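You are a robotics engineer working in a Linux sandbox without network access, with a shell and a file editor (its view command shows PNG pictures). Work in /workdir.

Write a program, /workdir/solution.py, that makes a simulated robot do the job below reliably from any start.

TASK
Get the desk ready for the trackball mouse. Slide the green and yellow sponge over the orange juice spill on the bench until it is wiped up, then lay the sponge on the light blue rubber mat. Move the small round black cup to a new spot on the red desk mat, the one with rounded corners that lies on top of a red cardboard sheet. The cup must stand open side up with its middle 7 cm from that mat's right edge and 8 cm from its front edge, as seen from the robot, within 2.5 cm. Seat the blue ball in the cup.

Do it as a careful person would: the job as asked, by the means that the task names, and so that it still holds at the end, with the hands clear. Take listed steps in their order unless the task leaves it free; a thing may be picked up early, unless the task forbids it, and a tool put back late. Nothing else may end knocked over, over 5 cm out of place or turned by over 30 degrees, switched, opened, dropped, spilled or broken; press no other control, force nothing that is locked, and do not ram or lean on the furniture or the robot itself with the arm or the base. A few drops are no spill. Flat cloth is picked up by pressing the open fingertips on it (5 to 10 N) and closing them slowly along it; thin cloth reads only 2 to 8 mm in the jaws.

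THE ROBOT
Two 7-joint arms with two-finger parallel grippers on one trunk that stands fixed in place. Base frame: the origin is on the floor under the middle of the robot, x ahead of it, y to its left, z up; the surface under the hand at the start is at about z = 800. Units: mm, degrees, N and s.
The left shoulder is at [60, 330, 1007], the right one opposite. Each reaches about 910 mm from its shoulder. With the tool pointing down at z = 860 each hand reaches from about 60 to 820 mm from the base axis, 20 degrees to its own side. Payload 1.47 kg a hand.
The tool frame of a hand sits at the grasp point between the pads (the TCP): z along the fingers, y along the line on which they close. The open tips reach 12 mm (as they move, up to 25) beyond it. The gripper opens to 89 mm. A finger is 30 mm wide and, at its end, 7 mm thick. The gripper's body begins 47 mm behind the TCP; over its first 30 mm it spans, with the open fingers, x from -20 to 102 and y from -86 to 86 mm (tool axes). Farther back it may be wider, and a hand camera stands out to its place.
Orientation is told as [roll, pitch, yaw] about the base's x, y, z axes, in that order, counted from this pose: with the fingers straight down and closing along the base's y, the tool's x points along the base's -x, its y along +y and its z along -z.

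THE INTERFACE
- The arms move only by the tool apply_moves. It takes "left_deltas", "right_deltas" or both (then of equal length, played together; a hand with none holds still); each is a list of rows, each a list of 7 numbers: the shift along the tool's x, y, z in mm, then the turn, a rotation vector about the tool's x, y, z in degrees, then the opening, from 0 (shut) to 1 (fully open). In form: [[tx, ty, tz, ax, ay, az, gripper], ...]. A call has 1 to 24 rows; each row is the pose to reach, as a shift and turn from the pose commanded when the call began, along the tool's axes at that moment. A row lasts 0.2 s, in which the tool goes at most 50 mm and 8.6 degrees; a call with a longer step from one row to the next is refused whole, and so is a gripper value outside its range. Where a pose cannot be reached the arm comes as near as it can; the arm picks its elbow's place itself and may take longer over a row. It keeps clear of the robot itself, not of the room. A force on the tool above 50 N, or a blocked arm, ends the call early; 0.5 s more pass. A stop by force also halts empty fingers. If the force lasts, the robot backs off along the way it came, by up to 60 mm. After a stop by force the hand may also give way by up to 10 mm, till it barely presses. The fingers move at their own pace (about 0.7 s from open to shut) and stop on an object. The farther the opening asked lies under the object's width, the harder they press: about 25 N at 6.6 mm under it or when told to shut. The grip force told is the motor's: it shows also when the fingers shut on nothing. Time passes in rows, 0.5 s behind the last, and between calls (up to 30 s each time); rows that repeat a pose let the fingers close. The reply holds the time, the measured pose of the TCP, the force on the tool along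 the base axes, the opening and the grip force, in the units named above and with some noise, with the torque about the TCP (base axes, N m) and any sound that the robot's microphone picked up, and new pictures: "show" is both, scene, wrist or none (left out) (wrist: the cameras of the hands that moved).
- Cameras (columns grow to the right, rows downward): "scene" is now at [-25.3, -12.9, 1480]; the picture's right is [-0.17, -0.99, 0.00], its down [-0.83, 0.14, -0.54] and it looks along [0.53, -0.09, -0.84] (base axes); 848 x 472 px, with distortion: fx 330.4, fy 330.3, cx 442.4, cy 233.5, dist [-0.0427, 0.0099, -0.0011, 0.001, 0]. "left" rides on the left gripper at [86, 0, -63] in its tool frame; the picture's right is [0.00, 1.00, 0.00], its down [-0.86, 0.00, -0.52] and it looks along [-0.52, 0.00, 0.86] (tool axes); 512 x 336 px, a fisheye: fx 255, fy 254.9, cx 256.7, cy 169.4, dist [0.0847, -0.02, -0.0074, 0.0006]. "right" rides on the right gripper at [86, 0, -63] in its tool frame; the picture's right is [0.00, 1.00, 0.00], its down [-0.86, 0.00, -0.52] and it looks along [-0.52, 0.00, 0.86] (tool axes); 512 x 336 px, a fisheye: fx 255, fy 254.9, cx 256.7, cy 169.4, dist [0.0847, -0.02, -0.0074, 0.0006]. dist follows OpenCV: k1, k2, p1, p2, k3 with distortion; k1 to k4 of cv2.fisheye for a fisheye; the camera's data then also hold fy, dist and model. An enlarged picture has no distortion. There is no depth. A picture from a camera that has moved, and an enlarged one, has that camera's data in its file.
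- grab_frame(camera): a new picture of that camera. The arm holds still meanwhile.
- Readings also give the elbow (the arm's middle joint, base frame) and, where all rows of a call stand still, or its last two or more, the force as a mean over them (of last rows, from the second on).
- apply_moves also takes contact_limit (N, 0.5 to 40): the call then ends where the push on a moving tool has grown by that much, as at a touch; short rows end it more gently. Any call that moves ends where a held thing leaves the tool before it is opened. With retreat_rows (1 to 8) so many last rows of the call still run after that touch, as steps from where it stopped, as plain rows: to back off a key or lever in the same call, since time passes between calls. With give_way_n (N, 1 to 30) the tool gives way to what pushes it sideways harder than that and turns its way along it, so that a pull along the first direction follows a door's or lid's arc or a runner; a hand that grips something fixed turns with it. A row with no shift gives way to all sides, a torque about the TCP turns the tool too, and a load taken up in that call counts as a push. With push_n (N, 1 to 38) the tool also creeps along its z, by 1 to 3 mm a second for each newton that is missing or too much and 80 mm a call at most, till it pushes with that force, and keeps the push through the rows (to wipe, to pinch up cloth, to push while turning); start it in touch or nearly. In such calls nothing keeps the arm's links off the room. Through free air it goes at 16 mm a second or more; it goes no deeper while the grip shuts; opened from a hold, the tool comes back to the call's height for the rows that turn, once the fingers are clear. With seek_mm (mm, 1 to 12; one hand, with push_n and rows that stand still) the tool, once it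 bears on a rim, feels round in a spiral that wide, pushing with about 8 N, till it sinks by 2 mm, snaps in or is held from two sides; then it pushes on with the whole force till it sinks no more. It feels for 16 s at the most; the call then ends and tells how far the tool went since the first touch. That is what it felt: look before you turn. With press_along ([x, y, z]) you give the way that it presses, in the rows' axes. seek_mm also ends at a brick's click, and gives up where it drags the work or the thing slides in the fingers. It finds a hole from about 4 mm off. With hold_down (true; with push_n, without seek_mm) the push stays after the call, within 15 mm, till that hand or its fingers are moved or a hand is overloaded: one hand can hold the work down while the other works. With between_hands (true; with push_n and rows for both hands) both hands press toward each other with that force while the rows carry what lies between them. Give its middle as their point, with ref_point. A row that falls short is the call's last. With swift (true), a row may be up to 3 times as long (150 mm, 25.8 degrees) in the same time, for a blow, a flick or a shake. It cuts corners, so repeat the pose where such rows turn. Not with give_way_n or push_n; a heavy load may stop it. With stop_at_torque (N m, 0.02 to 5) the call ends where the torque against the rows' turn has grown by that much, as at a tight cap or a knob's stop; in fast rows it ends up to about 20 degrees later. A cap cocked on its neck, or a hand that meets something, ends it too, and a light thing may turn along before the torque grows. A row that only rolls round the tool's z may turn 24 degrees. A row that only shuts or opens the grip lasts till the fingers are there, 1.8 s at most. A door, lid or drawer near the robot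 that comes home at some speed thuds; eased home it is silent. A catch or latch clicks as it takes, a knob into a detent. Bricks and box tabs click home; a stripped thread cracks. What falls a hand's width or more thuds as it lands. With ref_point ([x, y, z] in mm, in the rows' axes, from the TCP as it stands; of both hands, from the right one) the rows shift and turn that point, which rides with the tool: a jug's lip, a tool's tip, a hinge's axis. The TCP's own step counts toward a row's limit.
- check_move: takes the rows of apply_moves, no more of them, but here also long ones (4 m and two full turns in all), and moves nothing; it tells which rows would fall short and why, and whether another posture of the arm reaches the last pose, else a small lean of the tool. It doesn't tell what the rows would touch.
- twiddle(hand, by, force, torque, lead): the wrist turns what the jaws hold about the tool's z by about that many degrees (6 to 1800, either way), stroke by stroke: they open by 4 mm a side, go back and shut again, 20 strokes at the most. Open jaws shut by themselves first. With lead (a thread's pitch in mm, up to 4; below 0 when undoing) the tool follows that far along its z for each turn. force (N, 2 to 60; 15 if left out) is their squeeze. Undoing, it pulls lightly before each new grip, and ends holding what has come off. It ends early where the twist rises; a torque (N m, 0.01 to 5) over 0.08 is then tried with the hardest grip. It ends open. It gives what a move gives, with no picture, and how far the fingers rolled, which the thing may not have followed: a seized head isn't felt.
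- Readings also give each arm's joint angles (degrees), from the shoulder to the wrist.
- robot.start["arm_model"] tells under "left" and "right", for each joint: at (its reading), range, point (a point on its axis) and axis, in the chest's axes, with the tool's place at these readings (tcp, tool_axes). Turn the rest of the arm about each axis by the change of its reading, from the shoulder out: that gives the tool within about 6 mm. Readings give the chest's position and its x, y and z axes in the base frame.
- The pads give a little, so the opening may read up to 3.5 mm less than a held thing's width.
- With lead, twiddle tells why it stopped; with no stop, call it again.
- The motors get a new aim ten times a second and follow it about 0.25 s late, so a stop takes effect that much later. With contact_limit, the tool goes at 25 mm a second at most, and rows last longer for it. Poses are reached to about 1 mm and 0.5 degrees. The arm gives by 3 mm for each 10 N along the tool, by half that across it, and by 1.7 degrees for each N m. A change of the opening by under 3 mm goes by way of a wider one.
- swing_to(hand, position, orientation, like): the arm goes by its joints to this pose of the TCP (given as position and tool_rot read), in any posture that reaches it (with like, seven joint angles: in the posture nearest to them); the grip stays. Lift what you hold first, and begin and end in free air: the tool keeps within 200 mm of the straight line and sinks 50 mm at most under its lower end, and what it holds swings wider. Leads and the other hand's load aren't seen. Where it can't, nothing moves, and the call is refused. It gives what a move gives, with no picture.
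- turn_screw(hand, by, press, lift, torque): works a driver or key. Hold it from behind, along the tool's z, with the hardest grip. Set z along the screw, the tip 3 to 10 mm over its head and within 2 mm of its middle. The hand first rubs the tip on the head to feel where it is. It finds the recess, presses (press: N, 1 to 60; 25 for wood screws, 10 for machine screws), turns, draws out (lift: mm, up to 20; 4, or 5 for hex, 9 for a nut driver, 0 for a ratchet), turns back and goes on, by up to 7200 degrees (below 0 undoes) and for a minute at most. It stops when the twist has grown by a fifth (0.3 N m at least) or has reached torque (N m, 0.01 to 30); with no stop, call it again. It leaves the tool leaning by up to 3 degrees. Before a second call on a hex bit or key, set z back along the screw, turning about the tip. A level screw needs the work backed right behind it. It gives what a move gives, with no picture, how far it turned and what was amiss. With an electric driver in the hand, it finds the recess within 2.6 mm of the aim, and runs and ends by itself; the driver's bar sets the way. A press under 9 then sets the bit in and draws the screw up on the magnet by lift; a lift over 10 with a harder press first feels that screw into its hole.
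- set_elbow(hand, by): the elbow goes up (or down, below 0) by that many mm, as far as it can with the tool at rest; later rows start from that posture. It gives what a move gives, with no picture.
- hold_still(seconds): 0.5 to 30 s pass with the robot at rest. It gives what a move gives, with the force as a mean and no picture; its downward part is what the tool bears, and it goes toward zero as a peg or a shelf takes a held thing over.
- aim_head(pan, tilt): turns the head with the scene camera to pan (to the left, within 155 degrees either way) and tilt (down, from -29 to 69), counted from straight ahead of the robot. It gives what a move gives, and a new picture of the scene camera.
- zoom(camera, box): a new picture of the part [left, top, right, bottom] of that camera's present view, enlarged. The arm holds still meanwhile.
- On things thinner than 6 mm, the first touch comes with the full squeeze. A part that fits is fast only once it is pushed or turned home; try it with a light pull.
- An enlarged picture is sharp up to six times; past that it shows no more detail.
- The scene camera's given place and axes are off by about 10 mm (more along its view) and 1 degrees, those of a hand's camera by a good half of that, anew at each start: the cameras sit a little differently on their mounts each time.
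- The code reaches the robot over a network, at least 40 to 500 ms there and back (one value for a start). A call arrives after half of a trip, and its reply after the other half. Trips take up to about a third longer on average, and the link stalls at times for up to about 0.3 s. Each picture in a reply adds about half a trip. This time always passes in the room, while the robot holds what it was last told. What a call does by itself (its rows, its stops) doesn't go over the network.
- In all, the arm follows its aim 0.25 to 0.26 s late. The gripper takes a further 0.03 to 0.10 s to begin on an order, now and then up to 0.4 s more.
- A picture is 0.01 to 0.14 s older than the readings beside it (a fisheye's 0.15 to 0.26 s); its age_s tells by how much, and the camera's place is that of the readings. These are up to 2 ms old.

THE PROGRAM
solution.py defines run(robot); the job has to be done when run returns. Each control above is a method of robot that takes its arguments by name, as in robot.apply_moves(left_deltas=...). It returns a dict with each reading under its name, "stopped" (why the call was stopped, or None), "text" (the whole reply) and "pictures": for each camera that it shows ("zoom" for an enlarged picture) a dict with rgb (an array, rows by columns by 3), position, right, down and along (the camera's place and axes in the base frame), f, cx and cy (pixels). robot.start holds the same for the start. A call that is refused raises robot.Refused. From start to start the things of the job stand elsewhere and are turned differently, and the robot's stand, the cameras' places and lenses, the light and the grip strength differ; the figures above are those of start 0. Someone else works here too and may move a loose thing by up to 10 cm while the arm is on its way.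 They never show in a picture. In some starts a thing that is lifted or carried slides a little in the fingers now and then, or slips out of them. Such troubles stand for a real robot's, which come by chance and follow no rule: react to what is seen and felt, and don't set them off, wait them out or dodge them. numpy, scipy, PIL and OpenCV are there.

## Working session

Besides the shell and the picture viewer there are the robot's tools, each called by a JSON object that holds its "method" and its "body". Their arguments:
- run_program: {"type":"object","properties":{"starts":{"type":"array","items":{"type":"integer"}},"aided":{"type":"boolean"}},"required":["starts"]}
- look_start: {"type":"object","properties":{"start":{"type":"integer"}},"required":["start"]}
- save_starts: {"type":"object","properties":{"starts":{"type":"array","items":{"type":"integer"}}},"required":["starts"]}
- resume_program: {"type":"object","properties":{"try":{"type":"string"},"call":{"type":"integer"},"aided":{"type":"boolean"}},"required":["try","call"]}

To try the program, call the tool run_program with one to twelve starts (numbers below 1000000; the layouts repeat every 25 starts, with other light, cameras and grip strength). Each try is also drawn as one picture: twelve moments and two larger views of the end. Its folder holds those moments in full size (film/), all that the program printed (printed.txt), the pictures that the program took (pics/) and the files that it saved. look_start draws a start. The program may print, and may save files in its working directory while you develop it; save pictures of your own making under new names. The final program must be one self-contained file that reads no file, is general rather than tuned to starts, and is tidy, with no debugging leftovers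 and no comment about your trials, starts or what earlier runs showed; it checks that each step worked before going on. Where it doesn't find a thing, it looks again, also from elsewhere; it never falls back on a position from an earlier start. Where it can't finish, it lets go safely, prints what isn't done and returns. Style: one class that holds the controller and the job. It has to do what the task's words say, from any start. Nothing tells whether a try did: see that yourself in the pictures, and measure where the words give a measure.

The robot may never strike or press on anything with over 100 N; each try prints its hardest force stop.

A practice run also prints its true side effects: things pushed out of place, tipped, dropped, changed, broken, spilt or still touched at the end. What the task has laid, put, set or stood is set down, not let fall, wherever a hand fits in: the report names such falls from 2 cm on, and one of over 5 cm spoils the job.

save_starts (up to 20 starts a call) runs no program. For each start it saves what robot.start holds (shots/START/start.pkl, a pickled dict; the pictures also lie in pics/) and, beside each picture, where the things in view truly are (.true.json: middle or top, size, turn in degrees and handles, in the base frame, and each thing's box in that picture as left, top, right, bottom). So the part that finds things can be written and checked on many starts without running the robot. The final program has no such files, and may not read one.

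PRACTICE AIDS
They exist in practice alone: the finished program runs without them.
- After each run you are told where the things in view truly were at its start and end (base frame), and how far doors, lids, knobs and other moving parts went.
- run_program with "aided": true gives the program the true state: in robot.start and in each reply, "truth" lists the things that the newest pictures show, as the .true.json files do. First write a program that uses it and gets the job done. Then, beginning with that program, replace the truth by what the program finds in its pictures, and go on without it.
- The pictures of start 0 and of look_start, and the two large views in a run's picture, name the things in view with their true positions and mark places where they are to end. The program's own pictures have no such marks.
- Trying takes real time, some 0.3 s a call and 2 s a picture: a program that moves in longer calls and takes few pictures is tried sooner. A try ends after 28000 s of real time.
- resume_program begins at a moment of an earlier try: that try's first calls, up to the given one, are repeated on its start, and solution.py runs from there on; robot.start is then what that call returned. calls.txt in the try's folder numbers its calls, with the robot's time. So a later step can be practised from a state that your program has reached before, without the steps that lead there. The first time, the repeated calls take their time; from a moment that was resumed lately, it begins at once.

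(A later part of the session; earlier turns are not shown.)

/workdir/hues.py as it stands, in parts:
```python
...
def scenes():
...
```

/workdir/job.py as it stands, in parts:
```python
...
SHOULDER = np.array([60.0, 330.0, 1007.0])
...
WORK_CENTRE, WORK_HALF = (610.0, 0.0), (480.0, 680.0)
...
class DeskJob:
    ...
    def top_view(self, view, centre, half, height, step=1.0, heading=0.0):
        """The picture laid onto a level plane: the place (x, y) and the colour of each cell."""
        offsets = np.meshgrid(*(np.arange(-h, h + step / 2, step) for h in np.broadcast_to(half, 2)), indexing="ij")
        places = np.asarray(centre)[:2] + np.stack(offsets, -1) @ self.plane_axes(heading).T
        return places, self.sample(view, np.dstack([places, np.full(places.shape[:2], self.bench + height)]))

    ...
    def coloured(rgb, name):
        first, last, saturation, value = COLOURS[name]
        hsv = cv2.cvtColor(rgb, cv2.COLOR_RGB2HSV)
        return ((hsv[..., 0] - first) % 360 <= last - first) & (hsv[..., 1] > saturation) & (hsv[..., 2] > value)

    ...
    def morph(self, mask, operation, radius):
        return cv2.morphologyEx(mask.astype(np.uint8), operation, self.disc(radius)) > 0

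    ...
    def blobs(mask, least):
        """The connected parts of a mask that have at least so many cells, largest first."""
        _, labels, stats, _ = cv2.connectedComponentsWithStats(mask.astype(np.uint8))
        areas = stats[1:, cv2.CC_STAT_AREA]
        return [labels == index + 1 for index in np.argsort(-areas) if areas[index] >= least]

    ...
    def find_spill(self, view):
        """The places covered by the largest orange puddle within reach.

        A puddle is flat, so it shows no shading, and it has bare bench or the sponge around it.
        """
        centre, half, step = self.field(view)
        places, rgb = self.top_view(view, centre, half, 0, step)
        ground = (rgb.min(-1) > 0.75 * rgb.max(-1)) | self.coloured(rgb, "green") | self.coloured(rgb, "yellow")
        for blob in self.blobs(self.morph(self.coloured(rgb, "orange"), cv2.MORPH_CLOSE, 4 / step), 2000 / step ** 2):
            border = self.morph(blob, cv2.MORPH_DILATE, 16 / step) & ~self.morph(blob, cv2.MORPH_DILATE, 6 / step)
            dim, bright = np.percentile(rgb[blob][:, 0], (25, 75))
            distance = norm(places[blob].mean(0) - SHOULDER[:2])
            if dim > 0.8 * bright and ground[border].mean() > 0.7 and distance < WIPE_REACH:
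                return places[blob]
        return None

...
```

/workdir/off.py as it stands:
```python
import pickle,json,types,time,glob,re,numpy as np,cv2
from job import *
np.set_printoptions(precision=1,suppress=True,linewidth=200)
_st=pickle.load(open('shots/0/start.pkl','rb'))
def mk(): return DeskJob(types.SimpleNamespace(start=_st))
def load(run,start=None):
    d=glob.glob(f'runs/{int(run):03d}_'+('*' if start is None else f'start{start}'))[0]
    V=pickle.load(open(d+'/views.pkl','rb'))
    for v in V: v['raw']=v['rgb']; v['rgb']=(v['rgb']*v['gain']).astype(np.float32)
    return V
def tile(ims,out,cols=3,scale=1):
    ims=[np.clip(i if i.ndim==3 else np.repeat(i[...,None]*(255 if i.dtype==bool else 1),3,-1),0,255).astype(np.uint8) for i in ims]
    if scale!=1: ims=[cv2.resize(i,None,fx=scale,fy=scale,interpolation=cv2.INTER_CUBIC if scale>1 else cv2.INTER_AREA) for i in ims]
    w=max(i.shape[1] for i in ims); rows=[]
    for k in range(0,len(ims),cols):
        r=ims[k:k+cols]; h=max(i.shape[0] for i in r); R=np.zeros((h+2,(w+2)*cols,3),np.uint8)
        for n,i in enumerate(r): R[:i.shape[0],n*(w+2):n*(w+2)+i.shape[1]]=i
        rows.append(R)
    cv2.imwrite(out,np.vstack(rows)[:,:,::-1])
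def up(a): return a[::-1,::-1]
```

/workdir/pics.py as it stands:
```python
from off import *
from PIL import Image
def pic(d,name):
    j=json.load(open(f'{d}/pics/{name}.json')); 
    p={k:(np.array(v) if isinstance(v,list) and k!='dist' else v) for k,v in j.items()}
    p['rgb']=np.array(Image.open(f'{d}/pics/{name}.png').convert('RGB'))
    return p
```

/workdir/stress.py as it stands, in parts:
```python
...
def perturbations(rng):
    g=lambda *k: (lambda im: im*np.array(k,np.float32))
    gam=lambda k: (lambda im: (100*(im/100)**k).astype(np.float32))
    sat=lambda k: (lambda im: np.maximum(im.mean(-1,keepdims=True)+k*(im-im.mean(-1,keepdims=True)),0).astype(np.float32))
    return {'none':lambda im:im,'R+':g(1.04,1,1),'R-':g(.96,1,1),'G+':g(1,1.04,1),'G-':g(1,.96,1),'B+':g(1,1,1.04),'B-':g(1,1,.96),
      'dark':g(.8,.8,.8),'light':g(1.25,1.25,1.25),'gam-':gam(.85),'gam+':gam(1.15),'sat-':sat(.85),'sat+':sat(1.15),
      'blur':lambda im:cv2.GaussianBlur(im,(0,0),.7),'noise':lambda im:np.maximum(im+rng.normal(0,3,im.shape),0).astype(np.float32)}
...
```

View /workdir/t.png

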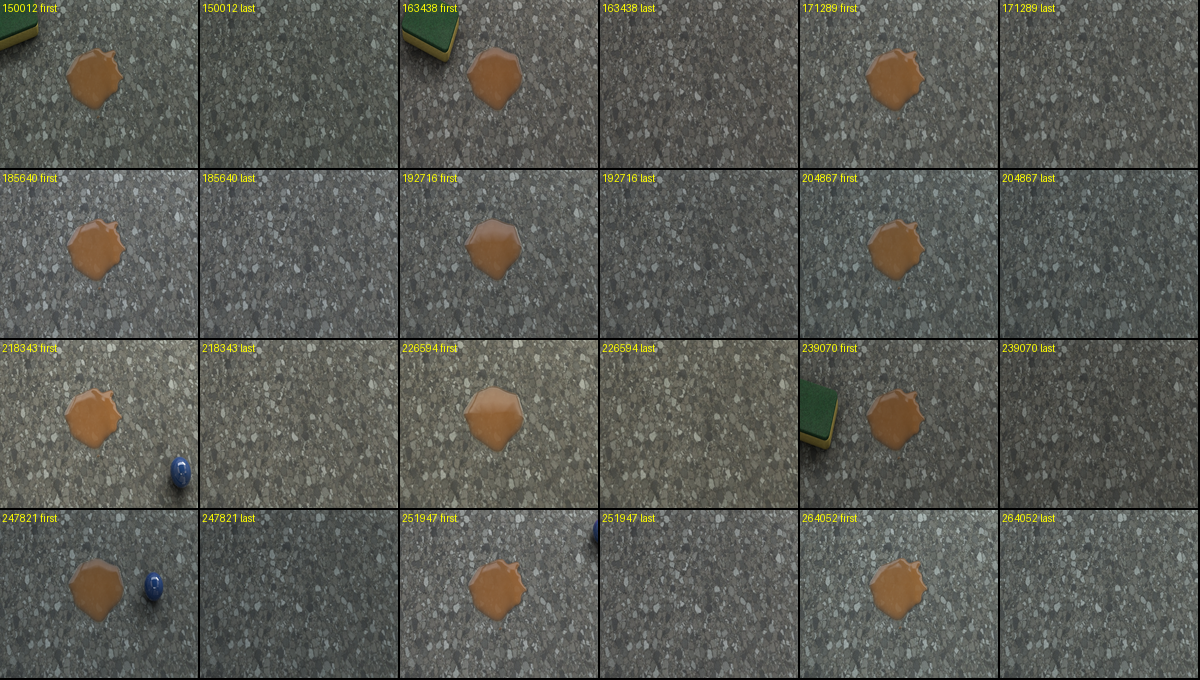

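```bash
cd /workdir && cat > evenness.py <<'E'
from hues import *
S=scenes(); pickle.dump(S,open('scenes.pkl','wb')); j=mk(); T=[]; Rv=[]
for name,v in S:
    step=2.0
    places,rgb=j.top_view(v,WORK_CENTRE,WORK_HALF,0,step)
    ground = (rgb.min(-1) > 0.75 * rgb.max(-1)) | j.coloured(rgb, "green") | j.coloured(rgb, "yellow")
    got=j.find_spill(v).mean(0)
    for blob in j.blobs(j.morph(j.coloured(rgb, "orange"), cv2.MORPH_CLOSE, 4 / step), 1000 / step ** 2):
        border = j.morph(blob, cv2.MORPH_DILATE, 16 / step) & ~j.morph(blob, cv2.MORPH_DILATE, 6 / step)
        dim, bright = np.percentile(rgb[blob][:, 0], (25, 75)); c=places[blob].mean(0)
        r=(name,c.round().tolist(),int(blob.sum()*4),round(float(dim/bright),2),round(float(ground[border].mean()),2),round(float(norm(c-SHOULDER[:2]))))
        (T if norm(c-got)<1 else Rv).append(r)
A=np.array([r[2:] for r in T]); print(len(T),'taken: area, evenness, border, distance\nmin',A.min(0).tolist(),'\nmax',A.max(0).tolist()); 
C=np.array([r[1] for r in T]); print(C.min(0),C.max(0))
print('rivals',len(Rv)); 
for r in sorted(Rv,key=lambda r:r[5])[:8]: print(r)
E
python3 evenness.py
```

```text
72 taken: area, evenness, border, distance
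min [5360.0, 0.84, 1.0, 456.0] 
max [6372.0, 0.95, 1.0, 583.0]
[ 339. -174.] [418. -22.]
rivals 72
('007_start2', [521.0, -416.0], 1268, 0.58, 1.0, 877)
('009_start5502', [519.0, -419.0], 1124, 0.64, 0.98, 878)
('013_start264052', [504.0, -429.0], 1208, 0.63, 0.99, 879)
('012_start44127', [515.0, -423.0], 1168, 0.65, 0.97, 880)
('008_start24', [524.0, -419.0], 1312, 0.62, 1.0, 881)
('013_start251947', [522.0, -451.0], 1120, 0.59, 0.98, 908)
('012_start104658', [518.0, -457.0], 1200, 0.59, 0.99, 911)
('012_start118734', [515.0, -463.0], 1148, 0.65, 0.98, 914)
```

```bash
cd /workdir && sed -i 's/if dim > 0.8 \* bright and/if dim > 0.72 * bright and/' job.py && grep -n 'dim >' job.py && python3 - <<'E'
from off import *
from stress import perturbations
S=pickle.load(open('scenes.pkl','rb')); j=mk(); P=perturbations(np.random.default_rng(0)); bad=[]; n=0
for name,v in S:
    want=j.find_spill(v).mean(0)
    for pn,p in P.items():
        s=j.find_spill({**v,'rgb':p(v['rgb'])}); n+=1
        if s is None or norm(s.mean(0)-want)>12: bad.append((name,pn,None if s is None else (s.mean(0)-want).round().tolist()))
print(n,bad)
E
cp job.py solution.py && md5sum solution.py
```

```text
449:            if dim > 0.72 * bright and ground[border].mean() > 0.7 and distance < WIPE_REACH:
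1080 []
53de988a767ba7d7ae6c88e5f7a79943  solution.py
```

{"method": "run_program", "body": {"starts": [301775,318426,322953,337104,349680,356231,361857,378408,385934,392560,407186,419723]}}

```text
start 301775: the program ran to its end; ended at 180 s after 127 calls; force stops 0; side effects: none; picture: runs/014_start301775/film.png
truly, at the start (base frame, mm): sponge middle [429.0, 78.0, 816.0]; silicone mat middle [590.0, 350.0, 801.0], turned -89.0 degrees; trackball cup middle [694.0, -186.0, 816.0], turned -90.0 degrees; red desk mat top [825.0, -200.0, 805.0], turned -90.0 degrees; trackball middle [272.0, -186.0, 817.0], turned -116.0 degrees; trackball cup top [694.0, -186.0, 808.0], turned -90.0 degrees; pair of tweezers middle [600.0, 137.0, 804.0], turned -6.0 degrees; leg middle [592.0, 133.0, 804.0], turned to -0.0 degrees (shut 0.0, open 4.0); board brush middle [515.0, 300.0, 807.0], turned -84.0 degrees; wrapped right keyboard case middle [588.0, -197.0, 828.0], turned -90.0 degrees; wrapped left keyboard case middle [594.0, -64.0, 827.0], turned -90.0 degrees; wrapped base plate middle [590.0, -348.0, 809.0], turned -90.0 degrees; led board middle [720.0, 160.0, 802.0], turned -95.0 degrees; green row board middle [590.0, 420.0, 805.0], turned -87.0 degrees; led board middle [770.0, 160.0, 802.0], turned -86.0 degrees; cable middle [679.0, -305.0, 805.0], turned to 0.0 degrees (shut -55.0, open 55.0)
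truly, at the end (base frame, mm): sponge middle [606.0, 259.0, 819.0]; silicone mat middle [590.0, 350.0, 801.0], turned -89.0 degrees; trackball cup middle [692.0, -374.0, 816.0], turned -90.0 degrees; red desk mat top [825.0, -200.0, 805.0], turned -90.0 degrees; trackball middle [692.0, -374.0, 826.0], turned -167.0 degrees; trackball cup top [692.0, -374.0, 808.0], turned -90.0 degrees; key tester switch middle [549.0, -562.0, 821.0], turned to -12.0 degrees (shut -12.0, open 12.0); test key a middle [576.0, -568.0, 844.0], slid to -0.0 (shut 0.0, open 4.0); test key s middle [576.0, -596.0, 844.0], slid to -0.0 (shut 0.0, open 4.0); test key d middle [576.0, -624.0, 844.0], slid to -0.0 (shut 0.0, open 4.0); test key f middle [576.0, -652.0, 844.0], slid to -0.0 (shut 0.0, open 4.0); brown key switch middle [519.0, -753.0, 812.0], turned 88.0 degrees; brown key switch middle [532.0, -732.0, 812.0], turned -84.0 degrees; key tester middle [603.0, -610.0, 819.0], turned -90.0 degrees; cross screwdriver middle [600.0, -510.0, 815.0], turned -2.0 degrees; brown key switch middle [553.0, -735.0, 812.0], turned 146.0 degrees
truly, parts that move: leg turns from 0 (shut) to 4 (open) degrees: -0 at the start, -0 to -0 on the way, -0 at the end; cable turns from -55 (shut) to 55 (open) degrees: 0 at the start, 0 to 0 on the way, 0 at the end; cable turns from -55 (shut) to 55 (open) degrees: 0 at the start, 0 to 0 on the way, 0 at the end; cable turns from -55 (shut) to 55 (open) degrees: 0 at the start, 0 to 0 on the way, 0 at the end; key tester switch turns from -12 (shut) to 12 (open) degrees: -12 at the start, -12 to -12 on the way, -12 at the end; test key a slides from 0 (shut) to 4 (open) mm: -0 at the start, -0 to -0 on the way, -0 at the end; test key s slides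 from 0 (shut) to 4 (open) mm: -0 at the start, -0 to -0 on the way, -0 at the end; test key d slides from 0 (shut) to 4 (open) mm: -0 at the start, -0 to -0 on the way, -0 at the end
All done.

start 318426: the program ran to its end; ended at 185 s after 126 calls; force stops 0; side effects: none; picture: runs/014_start318426/film.png
truly, at the start (base frame, mm): sponge middle [423.0, 134.0, 816.0]; silicone mat middle [581.0, 368.0, 801.0], turned -95.0 degrees; trackball cup middle [694.0, -186.0, 816.0], turned -90.0 degrees; red desk mat top [825.0, -200.0, 805.0], turned -90.0 degrees; trackball middle [324.0, -283.0, 817.0], turned -107.0 degrees; trackball cup top [694.0, -186.0, 808.0], turned -90.0 degrees; leg middle [592.0, 133.0, 804.0], turned to -0.0 degrees (shut 0.0, open 4.0); pair of tweezers middle [600.0, 137.0, 804.0], turned -6.0 degrees; wrapped left keyboard case middle [594.0, -64.0, 827.0], turned -90.0 degrees; led board middle [720.0, 160.0, 802.0], turned -95.0 degrees; board brush middle [501.0, 326.0, 807.0], turned -90.0 degrees; wrapped right keyboard case middle [588.0, -197.0, 828.0], turned -90.0 degrees; led board middle [770.0, 160.0, 802.0], turned -86.0 degrees; wrapped base plate middle [590.0, -348.0, 809.0], turned -90.0 degrees; bag with audio cable middle [786.0, -72.0, 811.0], turned -90.0 degrees; cable middle [679.0, -305.0, 805.0], turned to 0.0 degrees (shut -55.0, open 55.0)
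truly, at the end (base frame, mm): sponge middle [584.0, 266.0, 819.0]; silicone mat middle [581.0, 368.0, 801.0], turned -95.0 degrees; trackball cup middle [696.0, -374.0, 816.0], turned -91.0 degrees; red desk mat top [825.0, -200.0, 805.0], turned -90.0 degrees; trackball middle [696.0, -374.0, 826.0], turned -123.0 degrees; trackball cup top [696.0, -374.0, 808.0], turned -91.0 degrees; key tester switch middle [549.0, -562.0, 821.0], turned to -12.0 degrees (shut -12.0, open 12.0); test key a middle [576.0, -568.0, 844.0], slid to -0.0 (shut 0.0, open 4.0); test key s middle [576.0, -596.0, 844.0], slid to -0.0 (shut 0.0, open 4.0); test key d middle [576.0, -624.0, 844.0], slid to -0.0 (shut 0.0, open 4.0); test key f middle [576.0, -652.0, 844.0], slid to -0.0 (shut 0.0, open 4.0); brown key switch middle [519.0, -753.0, 812.0], turned 88.0 degrees; brown key switch middle [532.0, -732.0, 812.0], turned -84.0 degrees; key tester middle [603.0, -610.0, 819.0], turned -90.0 degrees; cross screwdriver middle [600.0, -510.0, 815.0], turned -2.0 degrees; board brush middle [501.0, 326.0, 807.0], turned -90.0 degrees
truly, parts that move: leg turns from 0 (shut) to 4 (open) degrees: -0 at the start, -0 to -0 on the way, -0 at the end; cable turns from -55 (shut) to 55 (open) degrees: 0 at the start, 0 to 0 on the way, 0 at the end; cable turns from -55 (shut) to 55 (open) degrees: 0 at the start, 0 to 0 on the way, 0 at the end; cable turns from -55 (shut) to 55 (open) degrees: 0 at the start, 0 to 0 on the way, 0 at the end; key tester switch turns from -12 (shut) to 12 (open) degrees: -12 at the start, -12 to -12 on the way, -12 at the end; test key a slides from 0 (shut) to 4 (open) mm: -0 at the start, -0 to -0 on the way, -0 at the end; test key s slides from 0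 (shut) to 4 (open) mm: -0 at the start, -0 to -0 on the way, -0 at the end; test key d slides from 0 (shut) to 4 (open) mm: -0 at the start, -0 to -0 on the way, -0 at the end
All done.

start 322953: the program ran to its end; ended at 204 s after 128 calls; force stops 0; side effects: none; picture: runs/014_start322953/film.png
truly, at the start (base frame, mm): sponge middle [303.0, 20.0, 816.0]; silicone mat middle [590.0, 350.0, 801.0], turned -89.0 degrees; trackball cup middle [694.0, -186.0, 816.0], turned -90.0 degrees; red desk mat top [825.0, -200.0, 805.0], turned -90.0 degrees; trackball middle [236.0, -257.0, 817.0], turned 178.0 degrees; trackball cup top [694.0, -186.0, 808.0], turned -90.0 degrees; leg middle [592.0, 133.0, 804.0], turned to -0.0 degrees (shut 0.0, open 4.0); pair of tweezers middle [600.0, 137.0, 804.0], turned -6.0 degrees; wrapped right keyboard case middle [588.0, -197.0, 828.0], turned -90.0 degrees; wrapped left keyboard case middle [594.0, -64.0, 827.0], turned -90.0 degrees; wrapped base plate middle [590.0, -348.0, 809.0], turned -90.0 degrees; board brush middle [515.0, 300.0, 807.0], turned -84.0 degrees; led board middle [720.0, 160.0, 802.0], turned -95.0 degrees; cable middle [679.0, -305.0, 805.0], turned to 0.0 degrees (shut -55.0, open 55.0); controller box middle [703.0, -261.0, 810.0], turned -96.0 degrees; controller board middle [705.0, -274.0, 813.0], turned -97.0 degrees
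truly, at the end (base frame, mm): sponge middle [607.0, 259.0, 819.0]; silicone mat middle [590.0, 350.0, 801.0], turned -89.0 degrees; trackball cup middle [693.0, -374.0, 816.0], turned -90.0 degrees; red desk mat top [825.0, -200.0, 805.0], turned -90.0 degrees; trackball middle [693.0, -374.0, 826.0], turned 174.0 degrees; trackball cup top [693.0, -374.0, 808.0], turned -90.0 degrees; key tester switch middle [549.0, -562.0, 821.0], turned to -12.0 degrees (shut -12.0, open 12.0); test key a middle [576.0, -568.0, 844.0], slid to -0.0 (shut 0.0, open 4.0); test key s middle [576.0, -596.0, 844.0], slid to -0.0 (shut 0.0, open 4.0); test key d middle [576.0, -624.0, 844.0], slid to -0.0 (shut 0.0, open 4.0); test key f middle [576.0, -652.0, 844.0], slid to -0.0 (shut 0.0, open 4.0); stem middle [511.0, -753.0, 808.0], slid to -0.0 (shut 0.0, open 4.0); brown key switch middle [519.0, -753.0, 812.0], turned 88.0 degrees; brown key switch middle [532.0, -732.0, 812.0], turned -84.0 degrees; key tester middle [603.0, -610.0, 819.0], turned -90.0 degrees; cross screwdriver middle [600.0, -510.0, 815.0], turned -2.0 degrees
truly, parts that move: leg turns from 0 (shut) to 4 (open) degrees: -0 at the start, -0 to -0 on the way, -0 at the end; cable turns from -55 (shut) to 55 (open) degrees: 0 at the start, 0 to 0 on the way, 0 at the end; cable turns from -55 (shut) to 55 (open) degrees: 0 at the start, 0 to 0 on the way, 0 at the end; cable turns from -55 (shut) to 55 (open) degrees: 0 at the start, 0 to 0 on the way, 0 at the end; cable turns from -55 (shut) to 55 (open) degrees: 0 at the start, 0 to 0 on the way, 0 at the end; key tester switch turns from -12 (shut) to 12 (open) degrees: -12 at the start, -12 to -12 on the way, -12 at the end; test key a slides from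 0 (shut) to 4 (open) mm: -0 at the start, -0 to -0 on the way, -0 at the end; test key s slides from 0 (shut) to 4 (open) mm: -0 at the start, -0 to -0 on the way, -0 at the end
All done.

start 337104: the program ran to its end; ended at 207 s after 126 calls; force stops 0; side effects: none; picture: runs/014_start337104/film.png
truly, at the start (base frame, mm): sponge middle [392.0, 214.0, 816.0]; silicone mat middle [590.0, 400.0, 801.0], turned -89.0 degrees; trackball cup middle [694.0, -136.0, 816.0], turned -90.0 degrees; red desk mat top [825.0, -150.0, 805.0], turned -90.0 degrees; trackball middle [251.0, -343.0, 817.0], turned 168.0 degrees; trackball cup top [694.0, -136.0, 808.0], turned -90.0 degrees; leg middle [592.0, 183.0, 804.0], turned to -0.0 degrees (shut 0.0, open 4.0); pair of tweezers middle [600.0, 187.0, 804.0], turned -6.0 degrees; board brush middle [515.0, 350.0, 807.0], turned -84.0 degrees; wrapped right keyboard case middle [588.0, -147.0, 828.0], turned -90.0 degrees; wrapped left keyboard case middle [594.0, -14.0, 827.0], turned -90.0 degrees; wrapped base plate middle [590.0, -298.0, 809.0], turned -90.0 degrees; led board middle [720.0, 210.0, 802.0], turned -95.0 degrees; cable middle [679.0, -255.0, 805.0], turned to 0.0 degrees (shut -55.0, open 55.0); controller board middle [705.0, -224.0, 813.0], turned -97.0 degrees; controller box middle [703.0, -211.0, 810.0], turned -96.0 degrees
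truly, at the end (base frame, mm): sponge middle [602.0, 306.0, 819.0]; silicone mat middle [590.0, 400.0, 801.0], turned -89.0 degrees; trackball cup middle [694.0, -323.0, 816.0], turned -91.0 degrees; red desk mat top [825.0, -150.0, 805.0], turned -90.0 degrees; trackball middle [694.0, -323.0, 826.0], turned 170.0 degrees; trackball cup top [694.0, -323.0, 808.0], turned -91.0 degrees; key tester switch middle [549.0, -512.0, 821.0], turned to -12.0 degrees (shut -12.0, open 12.0); stem middle [511.0, -703.0, 808.0], slid to -0.0 (shut 0.0, open 4.0); test key d middle [576.0, -574.0, 844.0], slid to -0.0 (shut 0.0, open 4.0); test key s middle [576.0, -546.0, 844.0], slid to -0.0 (shut 0.0, open 4.0); brown key switch middle [519.0, -703.0, 812.0], turned 88.0 degrees; test key f middle [576.0, -602.0, 844.0], slid to -0.0 (shut 0.0, open 4.0); test key a middle [576.0, -518.0, 844.0], slid to -0.0 (shut 0.0, open 4.0); brown key switch middle [532.0, -682.0, 812.0], turned -84.0 degrees; brown key switch middle [540.0, -704.0, 812.0], turned 115.0 degrees; brown key switch middle [553.0, -685.0, 812.0], turned 146.0 degrees
truly, parts that move: leg turns from 0 (shut) to 4 (open) degrees: -0 at the start, -0 to -0 on the way, -0 at the end; cable turns from -55 (shut) to 55 (open) degrees: 0 at the start, 0 to 0 on the way, 0 at the end; cable turns from -55 (shut) to 55 (open) degrees: 0 at the start, 0 to 0 on the way, 0 at the end; cable turns from -55 (shut) to 55 (open) degrees: 0 at the start, 0 to 0 on the way, 0 at the end; key tester switch turns from -12 (shut) to 12 (open) degrees: -12 at the start, -12 to -12 on the way, -12 at the end; test key d slides from 0 (shut) to 4 (open) mm: -0 at the start, -0 to -0 on the way, -0 at the end; test key s slides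 from 0 (shut) to 4 (open) mm: -0 at the start, -0 to -0 on the way, -0 at the end; test key f slides from 0 (shut) to 4 (open) mm: -0 at the start, -0 to -0 on the way, -0 at the end
All done.

start 349680: the program ran to its end; ended at 195 s after 126 calls; force stops 0; side effects: none; picture: runs/014_start349680/film.png
truly, at the start (base frame, mm): sponge middle [379.0, 124.0, 816.0]; silicone mat middle [590.0, 300.0, 801.0], turned -89.0 degrees; trackball cup middle [694.0, -236.0, 816.0], turned -90.0 degrees; red desk mat top [825.0, -250.0, 805.0], turned -90.0 degrees; trackball middle [236.0, -206.0, 817.0], turned -154.0 degrees; trackball cup top [694.0, -236.0, 808.0], turned -90.0 degrees; leg middle [592.0, 83.0, 804.0], turned to -0.0 degrees (shut 0.0, open 4.0); pair of tweezers middle [600.0, 87.0, 804.0], turned -6.0 degrees; board brush middle [515.0, 250.0, 807.0], turned -84.0 degrees; wrapped right keyboard case middle [588.0, -247.0, 828.0], turned -90.0 degrees; wrapped base plate middle [590.0, -398.0, 809.0], turned -90.0 degrees; wrapped left keyboard case middle [594.0, -114.0, 827.0], turned -90.0 degrees; led board middle [720.0, 110.0, 802.0], turned -95.0 degrees; cable middle [679.0, -355.0, 805.0], turned to 0.0 degrees (shut -55.0, open 55.0)
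truly, at the end (base frame, mm): sponge middle [601.0, 208.0, 819.0]; silicone mat middle [590.0, 300.0, 801.0], turned -89.0 degrees; trackball cup middle [696.0, -424.0, 816.0], turned -90.0 degrees; red desk mat top [825.0, -250.0, 805.0], turned -90.0 degrees; trackball middle [696.0, -424.0, 826.0], turned -161.0 degrees; trackball cup top [696.0, -424.0, 808.0], turned -90.0 degrees; key tester switch middle [549.0, -612.0, 821.0], turned to -12.0 degrees (shut -12.0, open 12.0); test key a middle [576.0, -618.0, 844.0], slid to -0.0 (shut 0.0, open 4.0); test key s middle [576.0, -646.0, 844.0], slid to -0.0 (shut 0.0, open 4.0); test key d middle [576.0, -674.0, 844.0], slid to -0.0 (shut 0.0, open 4.0); rinsing dish middle [530.0, 730.0, 815.0], turned -90.0 degrees; test key f middle [576.0, -702.0, 844.0], slid to -0.0 (shut 0.0, open 4.0); cross screwdriver middle [600.0, -560.0, 815.0], turned -2.0 degrees; key tester middle [603.0, -660.0, 819.0], turned -90.0 degrees; brown key switch middle [532.0, -782.0, 812.0], turned -84.0 degrees; brown key switch middle [519.0, -803.0, 812.0], turned 88.0 degrees
truly, parts that move: leg turns from 0 (shut) to 4 (open) degrees: -0 at the start, -0 to -0 on the way, -0 at the end; cable turns from -55 (shut) to 55 (open) degrees: 0 at the start, 0 to 0 on the way, 0 at the end; key tester switch turns from -12 (shut) to 12 (open) degrees: -12 at the start, -12 to -12 on the way, -12 at the end; test key a slides from 0 (shut) to 4 (open) mm: -0 at the start, -0 to -0 on the way, -0 at the end; test key s slides from 0 (shut) to 4 (open) mm: -0 at the start, -0 to -0 on the way, -0 at the end; test key d slides from 0 (shut) to 4 (open) mm: -0 at the start, -0 to -0 on the way, -0 at the end; test key f slides from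 0 (shut) to 4 (open) mm: -0 at the start, -0 to -0 on the way, -0 at the end; cable turns from -55 (shut) to 55 (open) degrees: 0 at the start, 0 to 0 on the way, 0 at the end
All done.

start 356231: the program ran to its end; ended at 182 s after 124 calls; force stops 0; side effects: none; picture: runs/014_start356231/film.png
truly, at the start (base frame, mm): sponge middle [432.0, 197.0, 816.0]; silicone mat middle [640.0, 400.0, 801.0], turned -89.0 degrees; trackball cup middle [744.0, -136.0, 816.0], turned -90.0 degrees; red desk mat top [875.0, -150.0, 805.0], turned -90.0 degrees; trackball middle [438.0, -437.0, 817.0], turned -139.0 degrees; wrapped base plate middle [640.0, -298.0, 809.0], turned -90.0 degrees; wrapped right keyboard case middle [638.0, -146.0, 828.0], turned -90.0 degrees; cable middle [729.0, -255.0, 805.0], turned to 0.0 degrees (shut -55.0, open 55.0); cross screwdriver middle [650.0, -460.0, 815.0], turned -2.0 degrees; wrapped left keyboard case middle [644.0, -14.0, 827.0], turned -90.0 degrees; controller board middle [755.0, -224.0, 813.0], turned -97.0 degrees; controller box middle [753.0, -211.0, 810.0], turned -96.0 degrees; key tester switch middle [600.0, -512.0, 821.0], turned to -12.0 degrees (shut -12.0, open 12.0); cable middle [758.0, -257.0, 805.0], turned to 0.0 degrees (shut -55.0, open 55.0); test key a middle [626.0, -518.0, 844.0], slid to -0.0 (shut 0.0, open 4.0); controller board middle [759.0, -198.0, 813.0], turned -99.0 degrees
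truly, at the end (base frame, mm): sponge middle [652.0, 309.0, 819.0]; silicone mat middle [640.0, 400.0, 801.0], turned -89.0 degrees; trackball cup middle [744.0, -324.0, 816.0], turned -89.0 degrees; red desk mat top [875.0, -150.0, 805.0], turned -90.0 degrees; trackball middle [744.0, -324.0, 826.0], turned -128.0 degrees; trackball cup top [744.0, -324.0, 808.0], turned -89.0 degrees; key tester switch middle [600.0, -512.0, 821.0], turned to -12.0 degrees (shut -12.0, open 12.0); brown key switch middle [569.0, -703.0, 812.0], turned 88.0 degrees; brown key switch middle [583.0, -682.0, 812.0], turned -84.0 degrees; test key s middle [626.0, -546.0, 844.0], slid to -0.0 (shut 0.0, open 4.0); test key d middle [626.0, -574.0, 844.0], slid to -0.0 (shut 0.0, open 4.0); test key a middle [626.0, -518.0, 844.0], slid to -0.0 (shut 0.0, open 4.0); test key f middle [626.0, -602.0, 844.0], slid to -0.0 (shut 0.0, open 4.0); brown key switch middle [591.0, -704.0, 812.0], turned 115.0 degrees; brown key switch middle [603.0, -685.0, 812.0], turned 146.0 degrees; brown key switch middle [584.0, -736.0, 812.0], turned -75.0 degrees
truly, parts that move: cable turns from -55 (shut) to 55 (open) degrees: 0 at the start, 0 to 0 on the way, 0 at the end; key tester switch turns from -12 (shut) to 12 (open) degrees: -12 at the start, -12 to -12 on the way, -12 at the end; cable turns from -55 (shut) to 55 (open) degrees: 0 at the start, 0 to 0 on the way, 0 at the end; test key a slides from 0 (shut) to 4 (open) mm: -0 at the start, -0 to -0 on the way, -0 at the end; test key d slides from 0 (shut) to 4 (open) mm: -0 at the start, -0 to -0 on the way, -0 at the end; test key s slides from 0 (shut) to 4 (open) mm: -0 at the start, -0 to -0 on the way, -0 at the end; test key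 f slides from 0 (shut) to 4 (open) mm: -0 at the start, -0 to -0 on the way, -0 at the end; leg turns from 0 (shut) to 4 (open) degrees: -0 at the start, -0 to -0 on the way, -0 at the end
All done.

start 361857: the program ran to its end; ended at 190 s after 127 calls; force stops 0; side effects: none; picture: runs/014_start361857/film.png
truly, at the start (base frame, mm): sponge middle [356.0, 78.0, 816.0]; silicone mat middle [640.0, 350.0, 801.0], turned -89.0 degrees; trackball cup middle [744.0, -186.0, 816.0], turned -90.0 degrees; red desk mat top [875.0, -200.0, 805.0], turned -90.0 degrees; trackball middle [446.0, -302.0, 817.0], turned -85.0 degrees; wrapped right keyboard case middle [638.0, -197.0, 828.0], turned -90.0 degrees; wrapped base plate middle [640.0, -348.0, 809.0], turned -90.0 degrees; board brush middle [565.0, 300.0, 807.0], turned -84.0 degrees; leg middle [642.0, 133.0, 804.0], turned to -0.0 degrees (shut 0.0, open 4.0); pair of tweezers middle [650.0, 137.0, 804.0], turned -6.0 degrees; wrapped left keyboard case middle [644.0, -64.0, 827.0], turned -90.0 degrees
truly, at the end (base frame, mm): sponge middle [655.0, 260.0, 819.0]; silicone mat middle [640.0, 350.0, 801.0], turned -89.0 degrees; trackball cup middle [742.0, -374.0, 816.0], turned -91.0 degrees; red desk mat top [875.0, -200.0, 805.0], turned -90.0 degrees; trackball middle [742.0, -374.0, 826.0], turned -103.0 degrees; trackball cup top [742.0, -374.0, 808.0], turned -91.0 degrees; key tester switch middle [599.0, -562.0, 821.0], turned to -12.0 degrees (shut -12.0, open 12.0); test key a middle [626.0, -568.0, 844.0], slid to -0.0 (shut 0.0, open 4.0); test key s middle [626.0, -596.0, 844.0], slid to -0.0 (shut 0.0, open 4.0); test key d middle [626.0, -624.0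, 844.0], slid to -0.0 (shut 0.0, open 4.0); test key f middle [626.0, -652.0, 844.0], slid to -0.0 (shut 0.0, open 4.0); brown key switch middle [569.0, -753.0, 812.0], turned 88.0 degrees; brown key switch middle [582.0, -732.0, 812.0], turned -84.0 degrees
truly, parts that move: leg turns from 0 (shut) to 4 (open) degrees: -0 at the start, -0 to -0 on the way, -0 at the end; key tester switch turns from -12 (shut) to 12 (open) degrees: -12 at the start, -12 to -12 on the way, -12 at the end; test key a slides from 0 (shut) to 4 (open) mm: -0 at the start, -0 to -0 on the way, -0 at the end; test key s slides from 0 (shut) to 4 (open) mm: -0 at the start, -0 to -0 on the way, -0 at the end; test key d slides from 0 (shut) to 4 (open) mm: -0 at the start, -0 to -0 on the way, -0 at the end; test key f slides from 0 (shut) to 4 (open) mm: -0 at the start, -0 to -0 on the way, -0 at the end; cable turns from -55 (shut) to 55 (open) degrees: 0 at the start, 0 to 0 on the way, 0 at the end; cable turns from -55 (shut) to 55 (open) degrees: 0 at the start, 0 to 0 on the way, 0 at the end
All done.

start 378408: the program ran to its end; ended at 197 s after 129 calls; force stops 0; side effects: none; picture: runs/014_start378408/film.png
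truly, at the start (base frame, mm): sponge middle [264.0, 102.0, 816.0]; silicone mat middle [590.0, 400.0, 801.0], turned -89.0 degrees; trackball cup middle [694.0, -136.0, 816.0], turned -90.0 degrees; red desk mat top [825.0, -150.0, 805.0], turned -90.0 degrees; trackball middle [308.0, -218.0, 817.0], turned 0.0 degrees; trackball cup top [694.0, -136.0, 808.0], turned -90.0 degrees; leg middle [592.0, 183.0, 804.0], turned to -0.0 degrees (shut 0.0, open 4.0); pair of tweezers middle [600.0, 187.0, 804.0], turned -6.0 degrees; wrapped right keyboard case middle [588.0, -147.0, 828.0], turned -90.0 degrees; wrapped base plate middle [590.0, -298.0, 809.0], turned -90.0 degrees; board brush middle [515.0, 350.0, 807.0], turned -84.0 degrees; wrapped left keyboard case middle [594.0, -14.0, 827.0], turned -90.0 degrees; cable middle [679.0, -255.0, 805.0], turned to 0.0 degrees (shut -55.0, open 55.0); controller board middle [705.0, -224.0, 813.0], turned -97.0 degrees; cross screwdriver middle [600.0, -460.0, 815.0], turned -2.0 degrees; controller box middle [703.0, -211.0, 810.0], turned -96.0 degrees
truly, at the end (base frame, mm): sponge middle [607.0, 308.0, 819.0]; silicone mat middle [590.0, 400.0, 801.0], turned -89.0 degrees; trackball cup middle [694.0, -326.0, 816.0], turned -91.0 degrees; red desk mat top [825.0, -150.0, 805.0], turned -90.0 degrees; trackball middle [694.0, -326.0, 826.0], turned -63.0 degrees; trackball cup top [694.0, -326.0, 808.0], turned -91.0 degrees; key tester switch middle [549.0, -512.0, 821.0], turned to -12.0 degrees (shut -12.0, open 12.0); stem middle [511.0, -703.0, 808.0], slid to -0.0 (shut 0.0, open 4.0); test key d middle [576.0, -574.0, 844.0], slid to -0.0 (shut 0.0, open 4.0); test key s middle [576.0, -546.0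, 844.0], slid to -0.0 (shut 0.0, open 4.0); brown key switch middle [519.0, -703.0, 812.0], turned 88.0 degrees; test key f middle [576.0, -602.0, 844.0], slid to -0.0 (shut 0.0, open 4.0); test key a middle [576.0, -518.0, 844.0], slid to -0.0 (shut 0.0, open 4.0); brown key switch middle [532.0, -682.0, 812.0], turned -84.0 degrees; brown key switch middle [540.0, -704.0, 812.0], turned 115.0 degrees; brown key switch middle [553.0, -685.0, 812.0], turned 146.0 degrees
truly, parts that move: leg turns from 0 (shut) to 4 (open) degrees: -0 at the start, -0 to -0 on the way, -0 at the end; cable turns from -55 (shut) to 55 (open) degrees: 0 at the start, 0 to 0 on the way, 0 at the end; cable turns from -55 (shut) to 55 (open) degrees: 0 at the start, 0 to 0 on the way, 0 at the end; cable turns from -55 (shut) to 55 (open) degrees: 0 at the start, 0 to 0 on the way, 0 at the end; key tester switch turns from -12 (shut) to 12 (open) degrees: -12 at the start, -12 to -12 on the way, -12 at the end; test key d slides from 0 (shut) to 4 (open) mm: -0 at the start, -0 to -0 on the way, -0 at the end; test key s slides from 0 (shut) to 4 (open) mm: -0 at the start, -0 to -0 on the way, -0 at the end; test key f slides from 0 (shut) to 4 (open) mm: -0 at the start, -0 to -0 on the way, -0 at the end
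All done.

start 385934: the program ran to its end; ended at 182 s after 124 calls; force stops 0; side effects: none; picture: runs/014_start385934/film.png
truly, at the start (base frame, mm): sponge middle [418.0, 207.0, 816.0]; silicone mat middle [590.0, 400.0, 801.0], turned -89.0 degrees; trackball cup middle [694.0, -136.0, 816.0], turned -90.0 degrees; red desk mat top [825.0, -150.0, 805.0], turned -90.0 degrees; trackball middle [373.0, -383.0, 817.0], turned -58.0 degrees; trackball cup top [694.0, -136.0, 808.0], turned -90.0 degrees; leg middle [592.0, 183.0, 804.0], turned to -0.0 degrees (shut 0.0, open 4.0); pair of tweezers middle [600.0, 188.0, 804.0], turned -6.0 degrees; wrapped left keyboard case middle [594.0, -14.0, 827.0], turned -90.0 degrees; board brush middle [515.0, 350.0, 807.0], turned -84.0 degrees; led board middle [720.0, 210.0, 802.0], turned -95.0 degrees; wrapped right keyboard case middle [588.0, -146.0, 828.0], turned -90.0 degrees; led board middle [770.0, 210.0, 802.0], turned -86.0 degrees; wrapped base plate middle [590.0, -298.0, 809.0], turned -90.0 degrees; bag with audio cable middle [786.0, -22.0, 811.0], turned -90.0 degrees; green row board middle [590.0, 470.0, 805.0], turned -87.0 degrees
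truly, at the end (base frame, mm): sponge middle [604.0, 305.0, 819.0]; silicone mat middle [590.0, 400.0, 801.0], turned -89.0 degrees; trackball cup middle [693.0, -324.0, 816.0], turned -90.0 degrees; red desk mat top [825.0, -150.0, 805.0], turned -90.0 degrees; trackball middle [693.0, -324.0, 826.0], turned -48.0 degrees; trackball cup top [693.0, -324.0, 808.0], turned -90.0 degrees; key tester switch middle [550.0, -512.0, 821.0], turned to -12.0 degrees (shut -12.0, open 12.0); stem middle [511.0, -702.0, 808.0], slid to -0.0 (shut 0.0, open 4.0); test key d middle [576.0, -574.0, 844.0], slid to -0.0 (shut 0.0, open 4.0); test key s middle [576.0, -546.0, 844.0], slid to -0.0 (shut 0.0, open 4.0); brown key switch middle [519.0, -703.0, 812.0], turned 88.0 degrees; test key f middle [576.0, -602.0, 844.0], slid to -0.0 (shut 0.0, open 4.0); test key a middle [576.0, -518.0, 844.0], slid to -0.0 (shut 0.0, open 4.0); brown key switch middle [533.0, -682.0, 812.0], turned -84.0 degrees; brown key switch middle [541.0, -704.0, 812.0], turned 115.0 degrees; brown key switch middle [553.0, -685.0, 812.0], turned 146.0 degrees
truly, parts that move: leg turns from 0 (shut) to 4 (open) degrees: -0 at the start, -0 to -0 on the way, -0 at the end; key tester switch turns from -12 (shut) to 12 (open) degrees: -12 at the start, -12 to -12 on the way, -12 at the end; test key d slides from 0 (shut) to 4 (open) mm: -0 at the start, -0 to -0 on the way, -0 at the end; test key s slides from 0 (shut) to 4 (open) mm: -0 at the start, -0 to -0 on the way, -0 at the end; test key f slides from 0 (shut) to 4 (open) mm: -0 at the start, -0 to -0 on the way, -0 at the end; test key a slides from 0 (shut) to 4 (open) mm: -0 at the start, -0 to -0 on the way, -0 at the end; cable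 turns from -55 (shut) to 55 (open) degrees: 0 at the start, 0 to 0 on the way, 0 at the end; cable turns from -55 (shut) to 55 (open) degrees: 0 at the start, 0 to 0 on the way, 0 at the end
All done.

start 392560: the program ran to its end; ended at 206 s after 126 calls; force stops 0; side effects: none; picture: runs/014_start392560/film.png
truly, at the start (base frame, mm): sponge middle [259.0, 193.0, 816.0]; silicone mat middle [590.0, 400.0, 801.0], turned -89.0 degrees; trackball cup middle [694.0, -136.0, 816.0], turned -90.0 degrees; red desk mat top [825.0, -150.0, 805.0], turned -90.0 degrees; trackball middle [233.0, -281.0, 817.0], turned -137.0 degrees; trackball cup top [694.0, -136.0, 808.0], turned -90.0 degrees; wrapped right keyboard case middle [588.0, -147.0, 828.0], turned -90.0 degrees; leg middle [592.0, 183.0, 804.0], turned to -0.0 degrees (shut 0.0, open 4.0); pair of tweezers middle [600.0, 187.0, 804.0], turned -6.0 degrees; board brush middle [515.0, 350.0, 807.0], turned -84.0 degrees; wrapped left keyboard case middle [594.0, -14.0, 827.0], turned -90.0 degrees; wrapped base plate middle [590.0, -298.0, 809.0], turned -90.0 degrees; cable middle [679.0, -255.0, 805.0], turned to 0.0 degrees (shut -55.0, open 55.0)
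truly, at the end (base frame, mm): sponge middle [604.0, 306.0, 819.0]; silicone mat middle [590.0, 400.0, 801.0], turned -89.0 degrees; trackball cup middle [694.0, -323.0, 816.0], turned -90.0 degrees; red desk mat top [825.0, -150.0, 805.0], turned -90.0 degrees; trackball middle [694.0, -323.0, 826.0], turned -136.0 degrees; trackball cup top [694.0, -323.0, 808.0], turned -90.0 degrees; key tester switch middle [549.0, -512.0, 821.0], turned to -12.0 degrees (shut -12.0, open 12.0); stem middle [511.0, -703.0, 808.0], slid to -0.0 (shut 0.0, open 4.0); test key d middle [576.0, -574.0, 844.0], slid to -0.0 (shut 0.0, open 4.0); test key s middle [576.0, -546.0, 844.0], slid to -0.0 (shut 0.0, open 4.0); brown key switch middle [519.0, -703.0, 812.0], turned 88.0 degrees; test key f middle [576.0, -602.0, 844.0], slid to -0.0 (shut 0.0, open 4.0); test key a middle [576.0, -518.0, 844.0], slid to -0.0 (shut 0.0, open 4.0); brown key switch middle [532.0, -682.0, 812.0], turned -84.0 degrees; brown key switch middle [540.0, -704.0, 812.0], turned 115.0 degrees; brown key switch middle [553.0, -685.0, 812.0], turned 146.0 degrees
truly, parts that move: leg turns from 0 (shut) to 4 (open) degrees: -0 at the start, -0 to -0 on the way, -0 at the end; cable turns from -55 (shut) to 55 (open) degrees: 0 at the start, 0 to 0 on the way, 0 at the end; key tester switch turns from -12 (shut) to 12 (open) degrees: -12 at the start, -12 to -12 on the way, -12 at the end; test key s slides from 0 (shut) to 4 (open) mm: -0 at the start, -0 to -0 on the way, -0 at the end; test key d slides from 0 (shut) to 4 (open) mm: -0 at the start, -0 to -0 on the way, -0 at the end; test key a slides from 0 (shut) to 4 (open) mm: -0 at the start, -0 to -0 on the way, -0 at the end; test key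 f slides from 0 (shut) to 4 (open) mm: -0 at the start, -0 to -0 on the way, -0 at the end; cable turns from -55 (shut) to 55 (open) degrees: 0 at the start, 0 to 0 on the way, 0 at the end
All done.

start 407186: the program ran to its end; ended at 172 s after 125 calls; force stops 0; side effects: none; picture: runs/014_start407186/film.png
truly, at the start (base frame, mm): sponge middle [315.0, 130.0, 816.0]; silicone mat middle [640.0, 400.0, 801.0], turned -89.0 degrees; trackball cup middle [744.0, -136.0, 816.0], turned -90.0 degrees; red desk mat top [875.0, -150.0, 805.0], turned -90.0 degrees; trackball middle [502.0, -368.0, 817.0], turned -166.0 degrees; leg middle [642.0, 183.0, 804.0], turned to -0.0 degrees (shut 0.0, open 4.0); pair of tweezers middle [650.0, 187.0, 804.0], turned -6.0 degrees; wrapped left keyboard case middle [644.0, -14.0, 827.0], turned -90.0 degrees; board brush middle [565.0, 350.0, 807.0], turned -84.0 degrees; wrapped base plate middle [640.0, -298.0, 809.0], turned -90.0 degrees; wrapped right keyboard case middle [638.0, -147.0, 828.0], turned -90.0 degrees; cross screwdriver middle [650.0, -460.0, 815.0], turned -2.0 degrees; led board middle [770.0, 210.0, 802.0], turned -95.0 degrees; key tester switch middle [599.0, -512.0, 821.0], turned to -12.0 degrees (shut -12.0, open 12.0); test key a middle [626.0, -518.0, 844.0], slid to -0.0 (shut 0.0, open 4.0); cable middle [729.0, -255.0, 805.0], turned to 0.0 degrees (shut -55.0, open 55.0)
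truly, at the end (base frame, mm): sponge middle [656.0, 307.0, 819.0]; silicone mat middle [640.0, 400.0, 801.0], turned -89.0 degrees; trackball cup middle [743.0, -323.0, 816.0], turned -88.0 degrees; red desk mat top [875.0, -150.0, 805.0], turned -90.0 degrees; trackball middle [743.0, -323.0, 826.0], turned -157.0 degrees; trackball cup top [743.0, -323.0, 808.0], turned -88.0 degrees; key tester switch middle [599.0, -512.0, 821.0], turned to -12.0 degrees (shut -12.0, open 12.0); brown key switch middle [569.0, -703.0, 812.0], turned 88.0 degrees; brown key switch middle [582.0, -682.0, 812.0], turned -84.0 degrees; test key d middle [626.0, -574.0, 844.0], slid to -0.0 (shut 0.0, open 4.0); test key s middle [626.0, -546.0, 844.0], slid to -0.0 (shut 0.0, open 4.0); test key f middle [626.0, -602.0, 844.0], slid to -0.0 (shut 0.0, open 4.0); test key a middle [626.0, -518.0, 844.0], slid to -0.0 (shut 0.0, open 4.0); brown key switch middle [590.0, -704.0, 812.0], turned 115.0 degrees; brown key switch middle [603.0, -685.0, 812.0], turned 146.0 degrees; brown key switch middle [584.0, -736.0, 812.0], turned -75.0 degrees
truly, parts that move: leg turns from 0 (shut) to 4 (open) degrees: -0 at the start, -0 to -0 on the way, -0 at the end; key tester switch turns from -12 (shut) to 12 (open) degrees: -12 at the start, -12 to -12 on the way, -12 at the end; test key a slides from 0 (shut) to 4 (open) mm: -0 at the start, -0 to -0 on the way, -0 at the end; cable turns from -55 (shut) to 55 (open) degrees: 0 at the start, 0 to 0 on the way, 0 at the end; cable turns from -55 (shut) to 55 (open) degrees: 0 at the start, 0 to 0 on the way, 0 at the end; test key s slides from 0 (shut) to 4 (open) mm: -0 at the start, -0 to -0 on the way, -0 at the end; cable turns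 from -55 (shut) to 55 (open) degrees: 0 at the start, 0 to 0 on the way, 0 at the end; test key d slides from 0 (shut) to 4 (open) mm: -0 at the start, -0 to -0 on the way, -0 at the end
All done.

start 419723: the program ran to its end; ended at 185 s after 125 calls; force stops 0; side effects: none; picture: runs/014_start419723/film.png
truly, at the start (base frame, mm): sponge middle [274.0, -24.0, 816.0]; silicone mat middle [590.0, 350.0, 801.0], turned -89.0 degrees; trackball cup middle [694.0, -186.0, 816.0], turned -90.0 degrees; red desk mat top [825.0, -200.0, 805.0], turned -90.0 degrees; trackball middle [323.0, -421.0, 817.0], turned 40.0 degrees; trackball cup top [694.0, -186.0, 808.0], turned -90.0 degrees; wrapped left keyboard case middle [594.0, -64.0, 827.0], turned -90.0 degrees; wrapped base plate middle [590.0, -348.0, 809.0], turned -90.0 degrees; leg middle [592.0, 133.0, 804.0], turned to -0.0 degrees (shut 0.0, open 4.0); pair of tweezers middle [600.0, 137.0, 804.0], turned -6.0 degrees; wrapped right keyboard case middle [588.0, -197.0, 828.0], turned -90.0 degrees; cross screwdriver middle [600.0, -510.0, 815.0], turned -2.0 degrees; key tester switch middle [549.0, -562.0, 821.0], turned to -12.0 degrees (shut -12.0, open 12.0); test key a middle [576.0, -568.0, 844.0], slid to -0.0 (shut 0.0, open 4.0); board brush middle [515.0, 300.0, 807.0], turned -84.0 degrees; test key s middle [576.0, -596.0, 844.0], slid to -0.0 (shut 0.0, open 4.0)
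truly, at the end (base frame, mm): sponge middle [607.0, 260.0, 819.0]; silicone mat middle [590.0, 350.0, 801.0], turned -89.0 degrees; trackball cup middle [695.0, -374.0, 816.0], turned -90.0 degrees; red desk mat top [825.0, -200.0, 805.0], turned -90.0 degrees; trackball middle [695.0, -374.0, 826.0], turned 55.0 degrees; trackball cup top [695.0, -374.0, 808.0], turned -90.0 degrees; key tester switch middle [549.0, -562.0, 821.0], turned to -12.0 degrees (shut -12.0, open 12.0); test key a middle [576.0, -568.0, 844.0], slid to -0.0 (shut 0.0, open 4.0); test key s middle [576.0, -596.0, 844.0], slid to -0.0 (shut 0.0, open 4.0); test key d middle [576.0, -624.0, 844.0], slid to -0.0 (shut 0.0, open 4.0); test key f middle [576.0, -652.0, 844.0], slid to -0.0 (shut 0.0, open 4.0); brown key switch middle [519.0, -753.0, 812.0], turned 88.0 degrees; brown key switch middle [532.0, -732.0, 812.0], turned -84.0 degrees; key tester middle [603.0, -610.0, 819.0], turned -90.0 degrees; cross screwdriver middle [600.0, -510.0, 815.0], turned -2.0 degrees; brown key switch middle [553.0, -735.0, 812.0], turned 146.0 degrees
truly, parts that move: leg turns from 0 (shut) to 4 (open) degrees: -0 at the start, -0 to -0 on the way, -0 at the end; key tester switch turns from -12 (shut) to 12 (open) degrees: -12 at the start, -12 to -12 on the way, -12 at the end; test key a slides from 0 (shut) to 4 (open) mm: -0 at the start, -0 to -0 on the way, -0 at the end; test key s slides from 0 (shut) to 4 (open) mm: -0 at the start, -0 to -0 on the way, -0 at the end; cable turns from -55 (shut) to 55 (open) degrees: 0 at the start, 0 to 0 on the way, 0 at the end; test key d slides from 0 (shut) to 4 (open) mm: -0 at the start, -0 to -0 on the way, -0 at the end; test key f slides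 from 0 (shut) to 4 (open) mm: -0 at the start, -0 to -0 on the way, -0 at the end; cable turns from -55 (shut) to 55 (open) degrees: 0 at the start, 0 to 0 on the way, 0 at the end
All done.
```

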